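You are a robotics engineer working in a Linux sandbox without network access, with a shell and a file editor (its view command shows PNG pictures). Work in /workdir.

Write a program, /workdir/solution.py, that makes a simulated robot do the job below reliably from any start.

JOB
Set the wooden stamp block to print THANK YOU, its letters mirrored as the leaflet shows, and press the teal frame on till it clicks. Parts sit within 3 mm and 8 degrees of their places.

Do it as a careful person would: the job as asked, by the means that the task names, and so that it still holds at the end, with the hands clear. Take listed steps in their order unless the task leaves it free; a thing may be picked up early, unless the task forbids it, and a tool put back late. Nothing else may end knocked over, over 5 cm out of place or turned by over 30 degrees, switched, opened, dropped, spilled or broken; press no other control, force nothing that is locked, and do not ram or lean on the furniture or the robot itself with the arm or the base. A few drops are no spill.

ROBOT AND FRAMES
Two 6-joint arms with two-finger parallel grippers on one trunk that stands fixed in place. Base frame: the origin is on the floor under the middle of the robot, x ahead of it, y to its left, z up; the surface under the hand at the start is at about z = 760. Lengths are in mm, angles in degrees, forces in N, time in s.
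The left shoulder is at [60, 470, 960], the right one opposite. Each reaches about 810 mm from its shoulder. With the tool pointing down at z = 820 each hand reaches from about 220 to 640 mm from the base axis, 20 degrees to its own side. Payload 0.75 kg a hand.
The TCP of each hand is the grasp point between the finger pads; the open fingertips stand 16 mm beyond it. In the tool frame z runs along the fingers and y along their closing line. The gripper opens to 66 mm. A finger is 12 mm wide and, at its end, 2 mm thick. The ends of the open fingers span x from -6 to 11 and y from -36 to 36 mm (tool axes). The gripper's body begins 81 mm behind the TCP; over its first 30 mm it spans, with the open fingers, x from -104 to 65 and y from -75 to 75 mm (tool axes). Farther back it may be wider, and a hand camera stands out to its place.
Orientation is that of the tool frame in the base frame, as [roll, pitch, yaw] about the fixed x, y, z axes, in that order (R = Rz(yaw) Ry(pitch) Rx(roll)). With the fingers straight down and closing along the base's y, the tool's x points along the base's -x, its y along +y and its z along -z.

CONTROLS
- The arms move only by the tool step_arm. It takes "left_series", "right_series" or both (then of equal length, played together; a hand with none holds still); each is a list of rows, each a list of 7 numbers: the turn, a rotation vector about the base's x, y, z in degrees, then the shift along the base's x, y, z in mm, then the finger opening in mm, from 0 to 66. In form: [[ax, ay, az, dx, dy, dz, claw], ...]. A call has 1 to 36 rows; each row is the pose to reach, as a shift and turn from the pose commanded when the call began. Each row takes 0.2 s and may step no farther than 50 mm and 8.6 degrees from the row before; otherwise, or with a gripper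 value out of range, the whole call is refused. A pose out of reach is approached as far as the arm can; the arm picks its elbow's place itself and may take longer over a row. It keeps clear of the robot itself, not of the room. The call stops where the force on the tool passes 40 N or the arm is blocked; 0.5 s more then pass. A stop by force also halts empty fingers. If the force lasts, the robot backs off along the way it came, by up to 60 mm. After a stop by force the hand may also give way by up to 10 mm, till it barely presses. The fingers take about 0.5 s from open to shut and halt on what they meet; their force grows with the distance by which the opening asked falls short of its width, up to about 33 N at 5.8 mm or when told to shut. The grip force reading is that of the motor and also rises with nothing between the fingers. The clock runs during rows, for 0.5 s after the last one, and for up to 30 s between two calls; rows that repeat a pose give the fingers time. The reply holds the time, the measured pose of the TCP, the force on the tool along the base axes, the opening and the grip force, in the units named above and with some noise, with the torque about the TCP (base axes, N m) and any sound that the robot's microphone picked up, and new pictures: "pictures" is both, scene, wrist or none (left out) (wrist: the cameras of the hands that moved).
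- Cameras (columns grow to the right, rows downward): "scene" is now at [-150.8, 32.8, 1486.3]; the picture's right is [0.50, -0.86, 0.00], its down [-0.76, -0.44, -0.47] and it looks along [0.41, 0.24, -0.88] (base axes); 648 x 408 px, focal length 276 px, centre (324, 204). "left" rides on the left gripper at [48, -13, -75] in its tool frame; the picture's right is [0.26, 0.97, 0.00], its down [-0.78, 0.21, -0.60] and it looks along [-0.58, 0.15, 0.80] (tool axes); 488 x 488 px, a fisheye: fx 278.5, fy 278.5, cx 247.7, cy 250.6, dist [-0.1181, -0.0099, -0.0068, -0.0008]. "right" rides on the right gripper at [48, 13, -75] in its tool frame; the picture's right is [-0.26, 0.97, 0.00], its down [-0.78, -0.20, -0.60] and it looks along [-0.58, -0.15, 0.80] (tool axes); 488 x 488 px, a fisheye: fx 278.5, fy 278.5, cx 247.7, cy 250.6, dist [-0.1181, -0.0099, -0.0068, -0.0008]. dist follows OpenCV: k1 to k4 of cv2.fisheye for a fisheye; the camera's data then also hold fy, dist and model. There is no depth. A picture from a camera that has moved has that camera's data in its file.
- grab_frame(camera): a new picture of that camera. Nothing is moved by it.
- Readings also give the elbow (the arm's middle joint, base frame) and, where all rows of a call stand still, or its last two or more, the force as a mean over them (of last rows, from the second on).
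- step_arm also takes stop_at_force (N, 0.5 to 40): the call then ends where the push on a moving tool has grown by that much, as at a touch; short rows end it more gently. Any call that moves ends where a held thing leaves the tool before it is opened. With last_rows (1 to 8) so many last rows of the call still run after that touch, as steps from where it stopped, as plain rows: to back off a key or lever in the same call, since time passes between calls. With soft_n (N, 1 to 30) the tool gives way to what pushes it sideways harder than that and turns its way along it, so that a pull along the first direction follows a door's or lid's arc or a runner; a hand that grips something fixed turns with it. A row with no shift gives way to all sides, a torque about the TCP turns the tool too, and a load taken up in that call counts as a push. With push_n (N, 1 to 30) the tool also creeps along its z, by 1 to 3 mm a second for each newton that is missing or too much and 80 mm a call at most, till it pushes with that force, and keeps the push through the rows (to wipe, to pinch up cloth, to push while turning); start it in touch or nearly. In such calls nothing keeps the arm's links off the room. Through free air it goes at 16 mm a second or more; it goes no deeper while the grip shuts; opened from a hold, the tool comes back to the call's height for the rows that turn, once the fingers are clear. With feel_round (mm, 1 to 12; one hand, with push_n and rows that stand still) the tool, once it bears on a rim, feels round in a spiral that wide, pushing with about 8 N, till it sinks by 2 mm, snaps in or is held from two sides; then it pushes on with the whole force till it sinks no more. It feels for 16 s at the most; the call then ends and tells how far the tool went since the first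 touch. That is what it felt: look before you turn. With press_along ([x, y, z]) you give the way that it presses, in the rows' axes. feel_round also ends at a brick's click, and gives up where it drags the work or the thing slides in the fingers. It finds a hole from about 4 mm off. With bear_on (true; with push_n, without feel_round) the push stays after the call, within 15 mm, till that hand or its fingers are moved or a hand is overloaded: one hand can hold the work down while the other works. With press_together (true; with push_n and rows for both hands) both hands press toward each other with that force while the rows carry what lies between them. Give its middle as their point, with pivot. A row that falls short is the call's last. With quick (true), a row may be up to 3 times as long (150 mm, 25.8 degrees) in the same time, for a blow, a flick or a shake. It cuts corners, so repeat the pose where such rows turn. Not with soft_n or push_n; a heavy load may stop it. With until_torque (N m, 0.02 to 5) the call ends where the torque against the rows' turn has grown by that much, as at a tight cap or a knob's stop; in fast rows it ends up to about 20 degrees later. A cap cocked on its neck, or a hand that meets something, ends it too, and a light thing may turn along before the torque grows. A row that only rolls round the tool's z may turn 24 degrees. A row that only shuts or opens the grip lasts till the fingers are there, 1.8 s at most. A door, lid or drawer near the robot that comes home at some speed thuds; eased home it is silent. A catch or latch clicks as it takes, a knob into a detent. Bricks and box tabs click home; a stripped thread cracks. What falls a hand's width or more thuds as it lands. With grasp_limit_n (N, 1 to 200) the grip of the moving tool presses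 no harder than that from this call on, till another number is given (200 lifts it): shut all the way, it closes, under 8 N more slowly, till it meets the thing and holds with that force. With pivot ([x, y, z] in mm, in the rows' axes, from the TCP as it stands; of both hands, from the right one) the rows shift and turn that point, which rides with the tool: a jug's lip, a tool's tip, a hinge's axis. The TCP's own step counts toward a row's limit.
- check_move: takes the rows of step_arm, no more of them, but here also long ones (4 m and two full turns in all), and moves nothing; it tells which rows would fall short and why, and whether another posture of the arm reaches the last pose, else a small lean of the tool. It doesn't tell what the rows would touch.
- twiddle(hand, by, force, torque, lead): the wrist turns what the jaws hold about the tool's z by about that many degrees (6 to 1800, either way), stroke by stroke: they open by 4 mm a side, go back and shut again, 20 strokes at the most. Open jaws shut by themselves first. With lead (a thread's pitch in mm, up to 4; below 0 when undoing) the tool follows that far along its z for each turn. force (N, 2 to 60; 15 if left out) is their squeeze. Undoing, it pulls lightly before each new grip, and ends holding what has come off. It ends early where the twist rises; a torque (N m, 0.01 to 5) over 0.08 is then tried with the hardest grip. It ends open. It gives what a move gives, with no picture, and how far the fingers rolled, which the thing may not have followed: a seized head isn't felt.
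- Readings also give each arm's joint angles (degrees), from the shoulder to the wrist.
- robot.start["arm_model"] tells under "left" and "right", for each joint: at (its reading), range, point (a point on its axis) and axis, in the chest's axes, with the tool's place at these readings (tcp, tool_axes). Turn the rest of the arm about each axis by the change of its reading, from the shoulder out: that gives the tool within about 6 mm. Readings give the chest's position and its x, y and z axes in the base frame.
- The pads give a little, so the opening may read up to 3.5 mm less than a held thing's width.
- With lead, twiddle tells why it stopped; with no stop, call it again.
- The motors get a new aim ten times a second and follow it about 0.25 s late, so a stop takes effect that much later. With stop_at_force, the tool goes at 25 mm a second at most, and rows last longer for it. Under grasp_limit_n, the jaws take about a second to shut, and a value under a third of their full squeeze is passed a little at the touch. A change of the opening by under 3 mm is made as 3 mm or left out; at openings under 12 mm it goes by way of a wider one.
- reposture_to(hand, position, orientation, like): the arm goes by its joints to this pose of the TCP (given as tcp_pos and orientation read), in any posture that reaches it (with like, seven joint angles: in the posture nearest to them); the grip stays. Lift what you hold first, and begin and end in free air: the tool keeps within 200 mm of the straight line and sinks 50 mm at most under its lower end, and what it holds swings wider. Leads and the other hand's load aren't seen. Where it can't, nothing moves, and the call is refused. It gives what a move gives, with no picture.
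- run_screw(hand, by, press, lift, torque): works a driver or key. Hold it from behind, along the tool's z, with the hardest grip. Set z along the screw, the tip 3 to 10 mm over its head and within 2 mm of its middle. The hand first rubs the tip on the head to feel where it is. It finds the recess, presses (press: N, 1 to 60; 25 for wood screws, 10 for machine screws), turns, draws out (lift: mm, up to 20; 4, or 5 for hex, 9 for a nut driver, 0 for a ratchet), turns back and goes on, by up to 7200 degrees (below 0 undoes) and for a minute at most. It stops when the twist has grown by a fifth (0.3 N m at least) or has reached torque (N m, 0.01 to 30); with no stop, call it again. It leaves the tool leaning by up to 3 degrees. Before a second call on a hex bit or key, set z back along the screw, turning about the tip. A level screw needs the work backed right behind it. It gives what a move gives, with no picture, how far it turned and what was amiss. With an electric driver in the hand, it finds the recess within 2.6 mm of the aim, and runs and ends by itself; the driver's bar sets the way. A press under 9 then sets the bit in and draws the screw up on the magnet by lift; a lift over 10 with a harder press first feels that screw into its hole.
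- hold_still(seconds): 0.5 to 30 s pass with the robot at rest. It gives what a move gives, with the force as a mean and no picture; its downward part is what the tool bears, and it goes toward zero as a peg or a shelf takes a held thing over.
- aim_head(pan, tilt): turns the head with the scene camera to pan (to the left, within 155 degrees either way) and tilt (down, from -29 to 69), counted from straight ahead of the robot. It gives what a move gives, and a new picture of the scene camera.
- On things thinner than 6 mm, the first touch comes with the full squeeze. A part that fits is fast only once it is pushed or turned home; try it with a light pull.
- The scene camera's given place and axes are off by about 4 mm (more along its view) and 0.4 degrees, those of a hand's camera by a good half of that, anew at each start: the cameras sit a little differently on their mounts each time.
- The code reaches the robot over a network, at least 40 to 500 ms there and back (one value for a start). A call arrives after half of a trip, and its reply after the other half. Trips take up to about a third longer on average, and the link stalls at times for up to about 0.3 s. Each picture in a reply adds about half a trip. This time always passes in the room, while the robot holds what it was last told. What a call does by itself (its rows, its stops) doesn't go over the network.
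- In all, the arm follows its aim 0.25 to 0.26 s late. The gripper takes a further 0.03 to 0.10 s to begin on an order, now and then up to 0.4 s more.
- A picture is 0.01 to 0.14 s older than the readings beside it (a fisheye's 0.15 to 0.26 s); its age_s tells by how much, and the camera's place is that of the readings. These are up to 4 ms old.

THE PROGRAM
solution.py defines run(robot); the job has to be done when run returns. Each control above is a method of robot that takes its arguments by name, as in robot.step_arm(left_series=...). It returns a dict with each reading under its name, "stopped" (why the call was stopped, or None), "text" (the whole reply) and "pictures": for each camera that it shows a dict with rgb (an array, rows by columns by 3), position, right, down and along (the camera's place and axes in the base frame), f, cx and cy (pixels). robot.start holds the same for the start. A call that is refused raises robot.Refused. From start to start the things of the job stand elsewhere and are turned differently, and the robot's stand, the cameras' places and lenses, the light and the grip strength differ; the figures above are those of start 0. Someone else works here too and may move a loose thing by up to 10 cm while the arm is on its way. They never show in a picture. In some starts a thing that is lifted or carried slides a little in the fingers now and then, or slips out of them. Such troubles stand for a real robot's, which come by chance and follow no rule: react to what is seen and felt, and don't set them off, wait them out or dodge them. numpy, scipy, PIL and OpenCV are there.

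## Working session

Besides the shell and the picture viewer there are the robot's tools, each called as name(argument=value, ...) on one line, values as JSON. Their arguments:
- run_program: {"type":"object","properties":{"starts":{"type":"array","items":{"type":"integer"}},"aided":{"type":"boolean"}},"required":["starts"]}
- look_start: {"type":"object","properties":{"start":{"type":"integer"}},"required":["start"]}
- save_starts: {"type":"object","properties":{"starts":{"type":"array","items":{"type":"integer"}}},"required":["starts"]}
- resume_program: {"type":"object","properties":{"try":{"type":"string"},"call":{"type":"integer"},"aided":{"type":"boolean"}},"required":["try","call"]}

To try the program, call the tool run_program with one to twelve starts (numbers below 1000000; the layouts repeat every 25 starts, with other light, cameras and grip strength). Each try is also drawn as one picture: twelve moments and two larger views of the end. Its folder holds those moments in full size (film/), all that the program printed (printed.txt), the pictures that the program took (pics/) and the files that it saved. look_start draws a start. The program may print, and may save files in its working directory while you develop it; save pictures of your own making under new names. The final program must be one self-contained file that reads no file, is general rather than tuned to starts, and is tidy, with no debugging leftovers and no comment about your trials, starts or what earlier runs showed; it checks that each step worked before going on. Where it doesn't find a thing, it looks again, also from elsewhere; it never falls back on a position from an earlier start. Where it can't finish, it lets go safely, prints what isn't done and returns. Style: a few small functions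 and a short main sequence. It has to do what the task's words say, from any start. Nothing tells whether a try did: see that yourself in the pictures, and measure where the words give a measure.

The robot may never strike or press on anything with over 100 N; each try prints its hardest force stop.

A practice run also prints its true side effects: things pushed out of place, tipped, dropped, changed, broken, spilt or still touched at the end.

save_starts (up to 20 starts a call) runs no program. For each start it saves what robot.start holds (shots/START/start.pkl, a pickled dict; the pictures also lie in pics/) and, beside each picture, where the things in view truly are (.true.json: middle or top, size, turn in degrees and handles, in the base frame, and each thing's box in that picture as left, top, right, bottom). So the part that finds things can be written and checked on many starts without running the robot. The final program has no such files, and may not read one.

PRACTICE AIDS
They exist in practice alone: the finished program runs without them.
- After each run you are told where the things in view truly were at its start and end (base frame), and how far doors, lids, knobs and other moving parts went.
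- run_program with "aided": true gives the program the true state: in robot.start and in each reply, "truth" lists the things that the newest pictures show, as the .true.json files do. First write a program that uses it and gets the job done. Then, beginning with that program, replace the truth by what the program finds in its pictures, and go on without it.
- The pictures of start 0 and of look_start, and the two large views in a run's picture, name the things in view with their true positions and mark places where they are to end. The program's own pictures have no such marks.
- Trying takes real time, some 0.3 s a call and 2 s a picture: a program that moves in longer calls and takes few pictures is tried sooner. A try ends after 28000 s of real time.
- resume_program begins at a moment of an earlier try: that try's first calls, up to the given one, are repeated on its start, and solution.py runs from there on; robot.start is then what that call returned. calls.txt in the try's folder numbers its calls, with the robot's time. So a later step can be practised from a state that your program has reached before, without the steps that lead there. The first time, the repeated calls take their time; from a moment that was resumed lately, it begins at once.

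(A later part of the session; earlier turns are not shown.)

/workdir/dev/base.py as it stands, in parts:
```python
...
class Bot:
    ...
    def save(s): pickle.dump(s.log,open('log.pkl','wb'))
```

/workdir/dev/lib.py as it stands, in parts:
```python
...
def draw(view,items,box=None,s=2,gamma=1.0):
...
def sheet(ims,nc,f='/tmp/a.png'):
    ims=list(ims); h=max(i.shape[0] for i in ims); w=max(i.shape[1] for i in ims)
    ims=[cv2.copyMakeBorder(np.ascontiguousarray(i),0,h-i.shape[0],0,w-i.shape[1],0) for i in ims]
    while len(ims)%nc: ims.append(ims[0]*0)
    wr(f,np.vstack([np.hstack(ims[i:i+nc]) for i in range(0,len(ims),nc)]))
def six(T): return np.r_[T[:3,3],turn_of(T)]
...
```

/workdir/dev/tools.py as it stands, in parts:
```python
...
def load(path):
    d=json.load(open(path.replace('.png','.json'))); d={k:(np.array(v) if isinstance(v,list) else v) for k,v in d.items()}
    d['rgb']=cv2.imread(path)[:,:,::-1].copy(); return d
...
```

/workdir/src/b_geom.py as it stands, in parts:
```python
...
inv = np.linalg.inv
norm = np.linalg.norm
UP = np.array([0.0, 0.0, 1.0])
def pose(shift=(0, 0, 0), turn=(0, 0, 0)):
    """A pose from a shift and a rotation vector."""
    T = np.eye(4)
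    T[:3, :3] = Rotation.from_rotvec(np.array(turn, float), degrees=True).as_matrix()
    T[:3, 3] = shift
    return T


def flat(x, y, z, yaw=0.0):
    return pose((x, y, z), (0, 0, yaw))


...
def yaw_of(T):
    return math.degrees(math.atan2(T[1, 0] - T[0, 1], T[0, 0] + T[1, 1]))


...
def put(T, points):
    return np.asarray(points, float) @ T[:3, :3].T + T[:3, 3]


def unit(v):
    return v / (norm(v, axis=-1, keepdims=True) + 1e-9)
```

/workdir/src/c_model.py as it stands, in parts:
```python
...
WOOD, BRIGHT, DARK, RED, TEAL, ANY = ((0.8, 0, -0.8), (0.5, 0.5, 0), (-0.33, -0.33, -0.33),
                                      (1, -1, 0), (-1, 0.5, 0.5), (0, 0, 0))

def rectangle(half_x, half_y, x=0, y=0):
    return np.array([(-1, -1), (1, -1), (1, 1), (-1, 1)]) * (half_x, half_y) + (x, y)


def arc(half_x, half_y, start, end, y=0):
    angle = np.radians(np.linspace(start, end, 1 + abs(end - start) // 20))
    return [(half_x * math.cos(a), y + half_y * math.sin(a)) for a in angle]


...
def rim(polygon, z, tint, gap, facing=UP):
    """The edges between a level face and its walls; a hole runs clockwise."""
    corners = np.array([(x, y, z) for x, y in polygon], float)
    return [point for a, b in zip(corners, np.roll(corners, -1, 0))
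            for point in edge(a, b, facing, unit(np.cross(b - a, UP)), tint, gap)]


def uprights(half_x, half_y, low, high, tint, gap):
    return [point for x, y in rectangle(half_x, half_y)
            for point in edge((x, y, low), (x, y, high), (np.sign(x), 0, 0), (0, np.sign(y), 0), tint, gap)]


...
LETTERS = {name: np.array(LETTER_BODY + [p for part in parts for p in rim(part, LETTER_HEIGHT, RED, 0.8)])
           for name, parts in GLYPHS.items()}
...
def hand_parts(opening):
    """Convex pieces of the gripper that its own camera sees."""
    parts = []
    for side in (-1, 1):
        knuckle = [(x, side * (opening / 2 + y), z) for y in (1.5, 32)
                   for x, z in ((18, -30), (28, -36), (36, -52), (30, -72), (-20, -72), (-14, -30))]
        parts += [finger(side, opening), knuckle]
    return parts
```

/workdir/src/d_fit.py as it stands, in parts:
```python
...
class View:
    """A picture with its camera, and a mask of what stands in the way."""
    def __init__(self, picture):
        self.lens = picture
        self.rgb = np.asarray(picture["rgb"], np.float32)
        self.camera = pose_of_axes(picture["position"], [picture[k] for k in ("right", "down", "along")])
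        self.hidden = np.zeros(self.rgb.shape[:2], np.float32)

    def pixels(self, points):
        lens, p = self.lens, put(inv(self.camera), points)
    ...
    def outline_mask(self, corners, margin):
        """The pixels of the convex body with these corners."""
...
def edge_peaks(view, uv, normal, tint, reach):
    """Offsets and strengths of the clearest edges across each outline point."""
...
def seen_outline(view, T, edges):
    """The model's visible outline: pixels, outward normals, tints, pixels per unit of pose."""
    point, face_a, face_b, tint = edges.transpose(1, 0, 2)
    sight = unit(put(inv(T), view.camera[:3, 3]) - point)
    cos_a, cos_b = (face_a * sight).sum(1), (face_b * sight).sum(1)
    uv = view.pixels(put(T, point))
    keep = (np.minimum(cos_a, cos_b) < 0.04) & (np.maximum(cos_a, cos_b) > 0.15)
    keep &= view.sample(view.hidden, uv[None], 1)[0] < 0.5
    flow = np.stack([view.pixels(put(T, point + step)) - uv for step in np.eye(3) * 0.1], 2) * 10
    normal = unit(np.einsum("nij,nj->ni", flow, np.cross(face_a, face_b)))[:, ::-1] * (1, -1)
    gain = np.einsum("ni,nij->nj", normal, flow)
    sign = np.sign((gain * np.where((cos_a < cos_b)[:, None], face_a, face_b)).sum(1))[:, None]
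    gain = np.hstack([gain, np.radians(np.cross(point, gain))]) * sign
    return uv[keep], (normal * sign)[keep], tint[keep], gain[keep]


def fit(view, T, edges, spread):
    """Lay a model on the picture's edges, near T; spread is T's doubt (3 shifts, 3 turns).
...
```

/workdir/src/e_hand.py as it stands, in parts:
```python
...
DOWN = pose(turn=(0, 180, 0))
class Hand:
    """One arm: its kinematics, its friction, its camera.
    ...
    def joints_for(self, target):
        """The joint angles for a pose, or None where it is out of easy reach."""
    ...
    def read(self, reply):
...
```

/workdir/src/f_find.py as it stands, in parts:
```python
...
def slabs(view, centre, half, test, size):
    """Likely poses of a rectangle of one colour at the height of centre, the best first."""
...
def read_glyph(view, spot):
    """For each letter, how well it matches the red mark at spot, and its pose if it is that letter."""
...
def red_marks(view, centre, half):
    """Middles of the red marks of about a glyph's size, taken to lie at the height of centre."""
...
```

```bash
cd /workdir; cat > /tmp/t.py <<'E'
import sys; sys.path.insert(0,'/workdir/dev')
from lib import *
class R: start=pickle.load(open('/workdir/shots/0/start.pkl','rb'))
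h=Hand(R,'left'); print(h.pivots,h.axes,h.tool[:3,3],h.joints)
for z in (785,810,850,900,1000):
  o=[]
  for d in (250,300,500,550,575,590,600,610,620,630,650):
    q=h.joints_for(flat(60+d*.7071,470-d*.7071,z,0)@DOWN); o.append((d,None if q is None else q[[1,2,4]].round().astype(int).tolist()))
  print(z,o)
ims=[]
for st in (8,9,13,15,16,23):
    ims.append(pickle.load(open(f'/workdir/shots/{st}/start.pkl','rb'))['pictures']['scene']['rgb'][:300,100:600])
sheet(ims,3)
E
python3 /tmp/t.py
```

```text
[[  59.9  470.   912.1]
 [  59.9  470.   960.1]
 [ 146.5  393.5 1243.3]
 [ 296.   261.3 1230.1]
 [ 370.8  195.3 1223.5]
 [ 369.8  196.2 1118.7]] [[ 0.    0.   -1.  ]
 [ 0.66  0.75  0.  ]
 [ 0.66  0.75  0.  ]
 [-0.75  0.66  0.07]
 [ 0.66  0.75  0.  ]
 [ 0.01 -0.01  1.  ]] [ 369.   197.  1023.7] [41.49 10.98 82.84 -0.01 86.92 41.44]
785 [(250, [9, 142, 29]), (300, [15, 132, 34]), (500, [42, 80, 58]), (550, [52, 61, 68]), (575, [58, 48, 74]), (590, [64, 37, 79]), (600, None), (610, None), (620, None), (630, None), (650, None)]
810 [(250, [4, 141, 35]), (300, [10, 131, 39]), (500, [40, 79, 61]), (550, [50, 60, 71]), (575, [56, 47, 77]), (590, [62, 36, 83]), (600, None), (610, None), (620, None), (630, None), (650, None)]
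850 [(250, [-4, 139, 45]), (300, [4, 129, 47]), (500, [36, 77, 67]), (550, [47, 57, 76]), (575, [54, 43, 83]), (590, [60, 31, 89]), (600, None), (610, None), (620, None), (630, None), (650, None)]
900 [(250, [-11, 135, 56]), (300, [-2, 125, 57]), (500, [32, 73, 74]), (550, [44, 52, 84]), (575, [53, 36, 91]), (590, None), (600, None), (610, None), (620, None), (630, None), (650, None)]
1000 [(250, [-19, 121, 78]), (300, [-10, 113, 77]), (500, [30, 59, 92]), (550, [47, 27, 106]), (575, None), (590, None), (600, None), (610, None), (620, None), (630, None), (650, None)]
```

View /tmp/a.png

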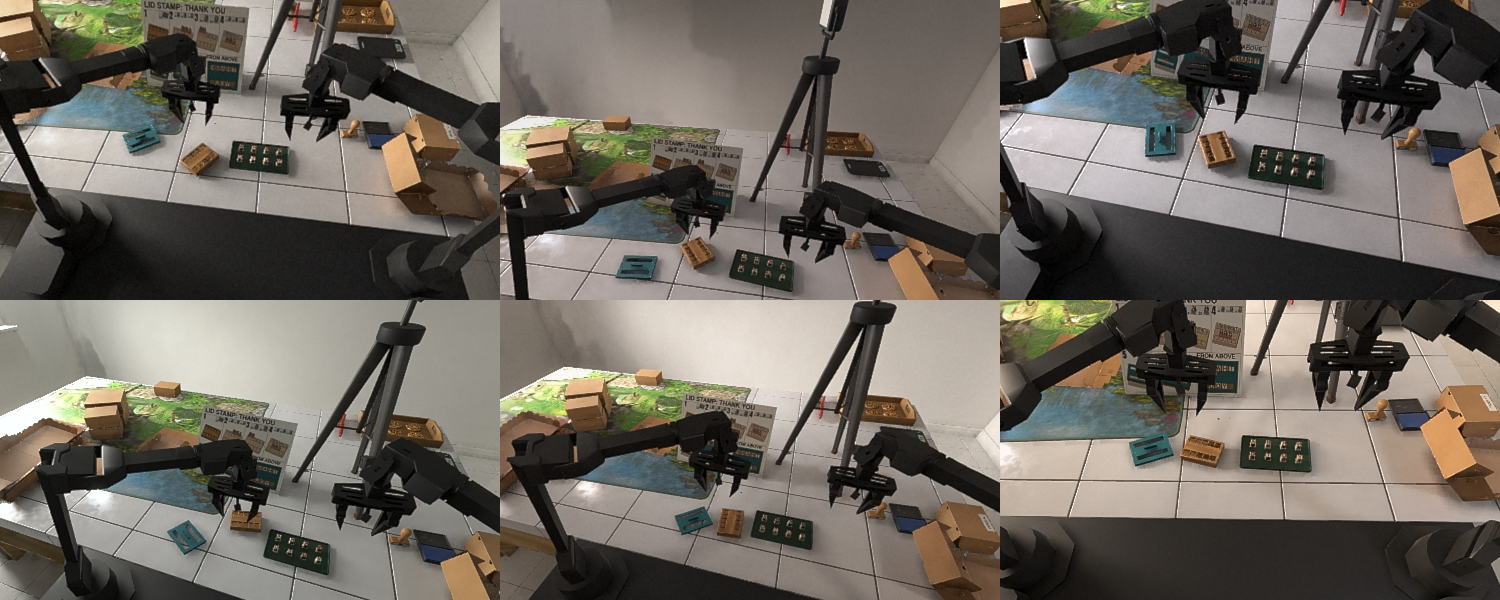

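```bash
cd /workdir/src; python3 - <<'E'
s=open('d_fit.py').read()
s=s.replace('''        self.rgb = np.asarray(picture["rgb"], np.float32)
''','''        rgb = np.asarray(picture["rgb"], np.float32)
        pale = rgb.min(2) * (rgb.max(2) < 250)
        white = np.median(rgb[pale >= np.percentile(pale, 90)], axis=0) + 1
        self.rgb = rgb * np.clip(white.mean() / white, 0.75, 1.33)
''')
open('d_fit.py','w').write(s)
s=open('c_model.py').read()
s=s.replace("(1, -1, 0), (-1, 0.5, 0.5)","(0.9, -1.4, 0.5), (-1, 0.5, 0.5)")
open('c_model.py','w').write(s)
E
cat >> ../dev/lib.py <<'E'
def truth(st):
    T={}
    for f in ('scene','left','right'): T.update({t['name']:t for t in json.load(open(f'/workdir/shots/{st}/pics/000_{f}.true.json'))['things']})
    return T
class Fake:
    def __init__(s,st): s.start=pickle.load(open(f'/workdir/shots/{st}/start.pkl','rb'))
def handview(pic,T,mount,op):
    v=View(pic); v.camera=T@mount
    for part in hand_parts(op): v.hidden=np.maximum(v.hidden,v.outline_mask(put(T,part),3))
    return v
E
cat > /tmp/t.py <<'E'
import sys; sys.path.insert(0,'/workdir/dev')
from lib import *
for st in range(25):
    r=Fake(st); S=r.start; T=truth(st)
    v=View(S['pictures']['scene']); out=[]
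    for n,test,size,z in (('wooden stamp block',is_wood,(118,88),778),('teal keeper frame',is_teal,(125,95),767),('green type tray',is_green,(220,130),766)):
        c=slabs(v,np.array([450,100,z]),450,test,size)
        t=T[n]; out.append([ int(norm(x[:2,3]-t['centre'][:2])) for x in c])
    ms=red_marks(v,np.array([450,-50,788]),300)
    h=Hand(r,'right'); v=handview(S['pictures']['right'],h.pose,h.mount,66); res=[]
    for m in red_marks(v,np.array([450,-50,788]),300):
        rd=read_glyph(v,m); n=max(rd,key=lambda k:rd[k][0]); t=T[f'letter {n.lower()} block']
        res.append('%s%.2f/%d'%(n,rd[n][0],norm(m[:2]-t['centre'][:2])))
    print(st,out,len(ms),int(h.pose[2,3]),' '.join(res))
E
time python3 /tmp/t.py
```

```text
0 [[4], [511, 7], [5, 51, 51]] 10 977 Y0.96/8 N0.93/11 U0.96/9 K0.95/12 H0.93/13 T0.95/9 O0.94/11 A0.93/13
1 [[8, 50], [10], [8]] 2 1034 Y0.92/6 N0.88/8 U0.92/5 T0.90/6 O0.85/8
2 [[5, 48, 52], [12], [3, 48, 54]] 10 1034 N0.91/29 Y0.92/28 U0.93/27 K0.90/28 T0.92/28 O0.91/32
3 [[7, 494, 57], [7], [4]] 0 1083 N0.87/11 Y0.90/11 K0.86/11 U0.89/11 A0.83/46
4 [[12], [9], [6, 49, 53]] 10 1038 N0.87/19 Y0.89/15 K0.86/18 U0.92/13 T0.80/9 O0.86/8
5 [[3], [4, 477], [1, 51]] 0 976 N0.92/6 Y0.95/8 U0.96/10 T0.94/15 O0.89/18 O0.89/24
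6 [[5, 55, 48], [17], [8]] 0 978 N0.92/9 Y0.94/4 U0.96/1 T0.94/5 O0.90/9
7 [[10], [11, 434, 62], [17, 42, 62]] 2 977 N0.91/25 Y0.91/22 K0.89/21 U0.93/19 O0.89/12
8 [[3], [10], [2]] 0 1016 Y0.92/14 N0.88/16 U0.90/13 K0.91/14 O0.86/16
9 [[10], [], [12]] 0 1001 N0.88/4 Y0.91/1 K0.87/7 U0.91/8 T0.86/11 A0.66/65
10 [[2, 52], [7], [5, 51]] 0 1084 N0.86/18 Y0.89/19 U0.88/15 K0.83/18 T0.85/21 H0.85/20
11 [[12], [27], [12, 55, 50]] 10 1035 Y0.91/14 K0.81/16 U0.87/14 H0.85/18 A0.78/57 A0.82/22
12 [[12, 40], [18], [10, 57, 45]] 0 1099 N0.84/3 Y0.88/4 K0.83/1 U0.89/3 U0.73/9 T0.87/9 N0.72/160
13 [[7, 45], [12], [10]] 3 1074 N0.86/18 Y0.90/15 U0.85/14 A0.77/109 T0.88/12 O0.85/10
14 [[11, 60], [15], [14, 53, 51]] 0 1106 Y0.85/14 N0.84/17 U0.86/19 K0.86/19 T0.84/18 A0.70/72
15 [[4], [], [1, 51]] 0 1061 N0.86/16 Y0.89/16 K0.84/12 U0.89/14 T0.88/12 O0.72/12
16 [[7, 44, 58], [], [7]] 0 1013 Y0.92/12 N0.90/9 U0.92/12 T0.90/14 A0.75/55 O0.87/17 A0.88/14
17 [[8], [9], [11, 50, 54]] 6 1029 N0.88/13 Y0.90/10 K0.87/12 Y0.77/97
18 [[11], [2], [4, 48, 54]] 15 1093 A0.80/146 A0.84/157 K0.82/20 T0.76/30
19 [[13, 53], [13], [12]] 1 1053 N0.82/6 Y0.88/5 K0.78/4
20 [[10], [12], [9]] 0 977 N0.95/5 Y0.96/5 Y0.87/70 U0.97/6 T0.93/8 O0.91/7
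21 [[2, 569, 565], [5], [2, 50, 52]] 12 1045 Y0.92/17 U0.89/15 K0.90/18 H0.87/20 T0.91/18 A0.88/22 O0.80/22
22 [[5, 54, 46], [8], [11, 52]] 1 1020 N0.89/10 Y0.92/11 U0.90/12 T0.64/52 T0.90/12 O0.79/9
23 [[8, 525, 554], [5], [8]] 1 1106 N0.84/7 Y0.88/8 K0.86/7 U0.77/4 H0.86/9 T0.88/9
24 [[5, 46], [6], [5, 48]] 0 1083 N0.78/18 K0.82/12 T0.71/48
real	0m18.775s
user	0m22.150s
sys	0m0.408s
```

```bash
cd /workdir; cat > /tmp/t.py <<'E'
import sys; sys.path.insert(0,'/workdir/dev')
from lib import *
ims=[]
for st in (0,1):
    D=pickle.load(open(f'/tmp/p9_{st}.pkl','rb')); r=Fake(st); H={s:Hand(r,s) for s in ('left','right')}
    for i in (7,8,9,10,11,23,24,26,28,29,31,32):
        e=D[i]; T=pose(e['tp']); T[:3,:3]=e['Rt']; v=handview(e['pic'],T,H[e['h']].mount,e['op'])
        c=put(T,(4,0,4 if i not in (7,23) else 22))
        ms=sorted(red_marks(v,c,20),key=lambda m:norm(m-c))
        if not ms: print('none',st,i); continue
        sc,L=read_glyph(v,ms[0])['U']; t0=time.time()
        L1,q=fit(v,L,LETTERS['U'],(2,2,3,3,3,4))
        print(st,i,e['tag'],'%.2f %.2f'%(sc,q),six(DOWN@inv(T)@L1@flat(0,0,0,-round(yaw_of(DOWN@inv(T)@L1)/90)*90)),'%.2fs'%(time.time()-t0))
        u=v.pixels(put(L1,(0,0,14))).astype(int)
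        ims.append(draw(v,[(L1,LETTERS['U'])],(u[0]-40,u[1]-50,u[0]+40,u[1]+50),3,0.7))
sheet(ims,6)
E
time python3 /tmp/t.py
```

```text
0 7 pre 0.97 0.73 [ -1.26   0.32 -50.64  -0.22   0.71   0.09] 0.02s
0 8 pre 0.95 0.72 [  0.63  -1.96 -26.77   1.08   1.44  -0.03] 0.02s
none 0 9
none 0 10
none 0 11
0 23 pre 0.95 0.64 [  1.46   3.3  -49.41   3.    -1.26  -0.24] 0.02s
0 24 pre 0.97 0.69 [  5.78   4.75 -27.99   2.99  -0.88   0.11] 0.02s
0 26 held 0.54 0.63 [  7.82   1.06 -25.6    1.65  -2.67   1.4 ] 0.01s
0 28 over 0.57 0.75 [  6.03  -0.74 -28.21  -3.46  -0.34  -3.78] 0.01s
0 29 over 0.52 0.39 [  6.75   1.09 -28.17  -0.66  -2.7  -14.41] 0.01s
0 31 over 0.50 0.43 [  7.44   1.22 -28.55  -0.61  -3.55 -13.1 ] 0.01s
0 32 over 0.49 0.38 [  6.84   1.55 -28.     0.09  -3.07 -15.95] 0.01s
1 7 pre 0.94 0.67 [  0.88  -1.61 -50.57  -1.98   0.36   2.47] 0.02s
1 8 pre 0.94 0.74 [  3.71  -1.21 -28.88  -2.74   1.12   3.13] 0.02s
none 1 9
none 1 10
none 1 11
1 23 pre 0.96 0.73 [ -1.52   1.65 -47.91   2.74   2.53  -3.58] 0.02s
1 24 pre 0.94 0.73 [ -1.35   2.99 -29.45   3.45   2.4   -3.72] 0.02s
1 26 held 0.89 0.77 [ -1.37   0.48 -32.08   1.11   3.74   0.96] 0.01s
1 28 over 0.63 0.34 [ -1.74  -1.36 -27.23  -2.24  -1.83 -14.11] 0.01s
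1 29 over 0.46 0.46 [ -0.84   0.08 -28.81  -5.2   -5.46  -1.7 ] 0.01s
1 31 over 0.56 0.34 [ -4.11  -2.1  -28.16   0.22   1.39 -19.22] 0.01s
1 32 over 0.85 0.66 [ -2.56   0.14 -28.43  -0.87   1.66  -8.63] 0.01s
real	0m1.775s
user	0m2.938s
sys	0m0.147s
```

View /tmp/a.png

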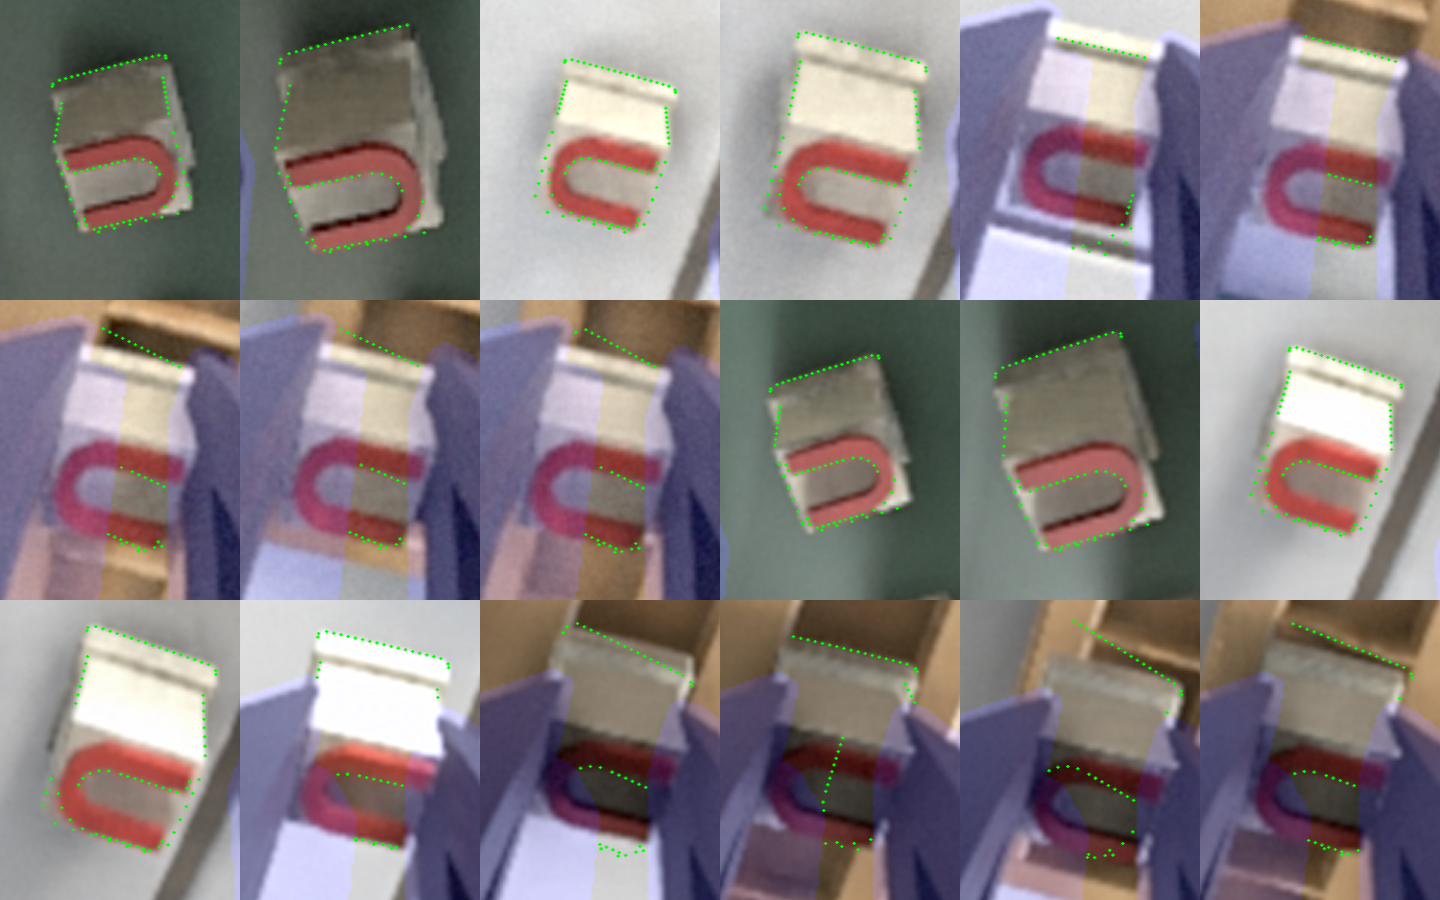

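```bash
cd /workdir; sed -i 's/for y in (1.5, 32)/for y in (4.5, 32)/' src/c_model.py; cat > dev/glyphfit.py <<'E'
import sys; sys.path.insert(0,'/workdir/dev')
from lib import *
import lib
def mirror(half): return half+[(-x,y) for x,y in half[::-1]]
P0=dict(h=6.8,T=[1.5,4.6,6.1],H=[5.8,3,-.9,1.4],A=[6.1,3.6,2.5,-3.3,1.6,1.8,-1.1,4.7],N=[5.8,3.3,2.5,3.6],
        K=[6,3.2,.7,-2.6,-5.7,-.3,1.2,-6.2,-3,1.6,-.6,-1.9],Y=[1.3,-1.2,6,3.2,1],O=[6.2,6.9,3.7,4.7],U=[5.9,5.4,-1.6,3.1,3.2],body=[7,7.9,3.5,23],y0=0.)
keys=list(P0); sizes=[np.size(P0[k]) for k in keys]; x0=np.concatenate([np.ravel(P0[k]) for k in keys]).astype(float)
def unpack(x): return dict(zip(keys,np.split(x,np.cumsum(sizes)[:-1])))
def glyphs(x):
    p=unpack(x); h=p['h'][0]; G={}
    a,b,c=p['T']; G['T']=[mirror([(a,-h),(a,b),(c,b),(c,h)])]
    a,b,c,d=p['H']; G['H']=[mirror([(b,c),(b,-h),(a,-h),(a,h),(b,h),(b,d)])]
    a,b,c,d,e,f,g,i=p['A']; G['A']=[mirror([(c,d),(b,-h),(a,-h),(e,h)]),[(-f,g),(0,i),(f,g)]]
    a,b,c,d=p['N']; G['N']=[[(-a,-h),(-c,-h),(b,d),(b,-h),(a,-h),(a,h),(c,h),(-b,-d),(-b,h),(-a,h)]]
    k=p['K']; G['K']=[[(k[0],-h),(k[0],h),(k[1],h),(k[1],k[2]),(k[3],h),(k[4],h),(k[5],k[6]),(k[7],-h),(k[8],-h),(k[9],k[10]),(k[1],k[11]),(k[1],-h)]]
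    a,b,c,d,e=p['Y']; G['Y']=[[(a,-h),(a,b),(c,h),(d,h),(0,e),(-d,h),(-c,h),(-a,b),(-a,-h)]]
    a,b,c,d=p['O']; G['O']=[arc(a,b,0,340),arc(c,d,340,0)]
    a,b,c,d,e=p['U']; G['U']=[arc(a,b,180,360,c)+[(a,h),(d,h)]+arc(d,e,360,180,c)+[(-d,h),(-a,h)]]
    return {n:[[(x,y+p['y0'][0]) for x,y in q] for q in g] for n,g in G.items()},p['body']
counts=[]
def models(x,first=False):
    it=iter(counts)
    def edge(start,end,fa,fb,tint,gap):
        start,end=np.array(start,float),np.array(end,float)
        if first: n=max(1,int(norm(end-start)/gap)-1); counts.append(n)
        else: n=next(it)
        if tint is RED: fb=unit(fb-0.2*UP)
        return [(start+(end-start)*(k+1)/(n+1),fa,fb,tint) for k in range(n)]
    old=lib.edge; lib.edge=edge
    G,(bx,by,ft,top)=glyphs(x)
    B=rim(rectangle(9,9),0,ANY,2,-UP)+uprights(9,9,0,ft,ANY,1)+uprights(bx,by,ft+8,top,ANY,2)+rim(rectangle(bx,by),top,ANY,2)
    M={n:np.array(B+[p for q in g for p in rim(q,24,RED,1)]) for n,g in G.items()}; lib.edge=old
    return M
M0=models(x0,True)
dM=[{n:(m[n][:,0]-M0[n][:,0])/.01 for n in M0} for m in (models(x0+.01*e) for e in np.eye(len(x0)))]
dM={n:np.stack([d[n] for d in dM],-1) for n in M0}
def solve(V,x,prior=.5):
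    # V: list of [view, pose, {name: offset pose}]
    for reach in (3,2,2,2):
        M=models(x); rows=[];res=[]; N=len(x)+6*len(V)
        for k,(v,T,S) in enumerate(V):
            for n,O in S.items():
                E=M[n].copy(); tints=E[:,3].copy(); E[:,3,0]=np.arange(len(E))
                uv,nn,idx,gain=seen_outline(v,T@O,E); idx=idx[:,0].astype(int)
                if len(uv)<5: continue
                o,s=edge_peaks(v,uv,nn,tints[idx],reach); ok=s[:,0]>.5
                g=gain[:,:3]@O[:3,:3].T; J=np.zeros((len(uv),N)); J[:,:len(x)]=np.einsum('ni,nij->nj',gain[:,:3],dM[n][idx])
                J[:,len(x)+6*k:][:,:6]=np.hstack([g,np.radians(np.cross(put(O,E[idx,0]),g))])
                rows.append(J[ok]); res.append(o[ok,0])
        J=np.vstack(rows); r=np.concatenate(res); d=np.zeros(N); pr=np.r_[np.ones(len(x))/prior**2*.25,np.ones(6*len(V))*1e-3]
        for it in range(8):
            w=1/(1+((r-J@d)/.5)**2); d=np.linalg.solve((J.T*w)@J+np.diag(pr),J.T@(w*r)-pr*np.r_[x-x0,np.zeros(6*len(V))])
        x=x+d[:len(x)]
        for k in range(len(V)): e=d[len(x)+6*k:][:6]; V[k][1]=V[k][1]@pose(e[:3],e[3:])
        print(len(r),np.median(abs(r-J@d)))
    return x
if __name__=='__main__':
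    S={n:flat(72-48*(i%4),25-50*(i//4),0)@flat(0,0,0) for i,n in enumerate('NKHAYUTO')}
    ALL=np.concatenate([np.stack([put(O,LETTERS[n][:,0]),*LETTERS[n].transpose(1,0,2)[1:]],1) for n,O in S.items()])
    V=[]
    for st in (0,1):
        D=pickle.load(open(f'/tmp/p9_{st}.pkl','rb')); H=Hand(Fake(st),'right'); tr=truth(st)['green type tray']
        for i in range(9):
            e=D[i]; T=pose(e['tp']); T[:3,:3]=e['Rt']; v=handview(e['pic'],T,H.mount,e['op'])
            B,q=fit(v,flat(*tr['centre'][:2],764,tr['yaw']),ALL,(4,4,4,2.5,2.5,2)); B,q=fit(v,B,ALL,(1,1,1,1,1,1)); print(st,i,six(B),q)
            if q>.4: V.append([v,B,S])
    x=solve(V,x0); print({k:v.round(2).tolist() for k,v in unpack(x).items()}); np.save('/tmp/gx.npy',x)
    M=models(x); sheet([draw(v,[(T@O,M[n]) for n,O in S.items()],(100,40,400,320),2,.7) for v,T,S in V[0:4]+V[9:11]],3)
E
time python3 dev/glyphfit.py
```

```text
0 0 [444.73 -56.72 762.49  -1.93   1.2  -90.34] 0.7492177935656089
0 1 [445.34 -55.83 764.07  -1.36   0.92 -90.23] 0.7246741671139291
0 2 [445.27 -56.08 762.41  -1.91   1.16 -90.15] 0.7753491556843024
0 3 [445.84 -55.03 763.92  -1.75   1.54 -90.33] 0.6644451543227362
0 4 [445.76 -56.26 761.94  -1.71   1.21 -90.62] 0.6784873788513872
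0 5 [444.93 -54.76 764.77  -1.79   1.88 -90.18] 0.7960250006841582
0 6 [446.22 -56.2  762.44  -1.51   0.86 -90.31] 0.6700543130484503
0 7 [446.26 -56.15 762.73  -1.51   0.88 -90.33] 0.6532806812081438
0 8 [447.08 -56.47 762.83  -1.59   0.62 -90.52] 0.6483659781067307
1 0 [444.89 -95.07 763.2    2.12  -1.25 -87.44] 0.7007662033530666
1 1 [445.57 -98.17 761.08   1.67  -1.92 -87.5 ] 0.7271892014580743
1 2 [446.6  -93.48 762.27   2.01  -1.17 -87.49] 0.7934571035494756
1 3 [442.85 -98.18 760.69   1.2   -1.67 -87.31] 0.6402535326284177
1 4 [442.59 -95.58 762.53   1.93  -1.58 -87.21] 0.6880214209051887
1 5 [445.38 -96.05 761.57   1.98  -1.14 -87.5 ] 0.8015270962846073
1 6 [445.49 -95.19 762.89   1.92  -1.88 -87.32] 0.6451939331617675
1 7 [445.18 -95.71 762.52   1.84  -1.88 -87.32] 0.6628974449024073
1 8 [444.16 -95.63 763.01   1.77  -1.82 -87.27] 0.6206397467404458
7101 0.19948609174576382
6987 0.1911473963383346
6976 0.19198086019179125
6976 0.19136059737824057
{'h': [6.83], 'T': [1.17, 4.48, 5.71], 'H': [5.82, 3.03, -0.85, 1.46], 'A': [6.32, 3.63, 2.29, -3.45, 1.34, 1.7, -1.11, 4.66], 'N': [5.83, 3.35, 2.79, 3.81], 'K': [6.21, 3.58, 0.27, -2.5, -5.86, 0.09, 0.94, -6.31, -3.23, 1.73, -0.73, -1.92], 'Y': [1.28, -1.31, 6.23, 3.44, 0.83], 'O': [6.6, 6.89, 3.71, 4.62], 'U': [5.86, 5.42, -1.55, 3.13, 3.07], 'body': [7.13, 7.83, 3.5, 22.0], 'y0': [-0.06]}
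real	0m5.104s
user	0m5.684s
sys	0m0.228s
```

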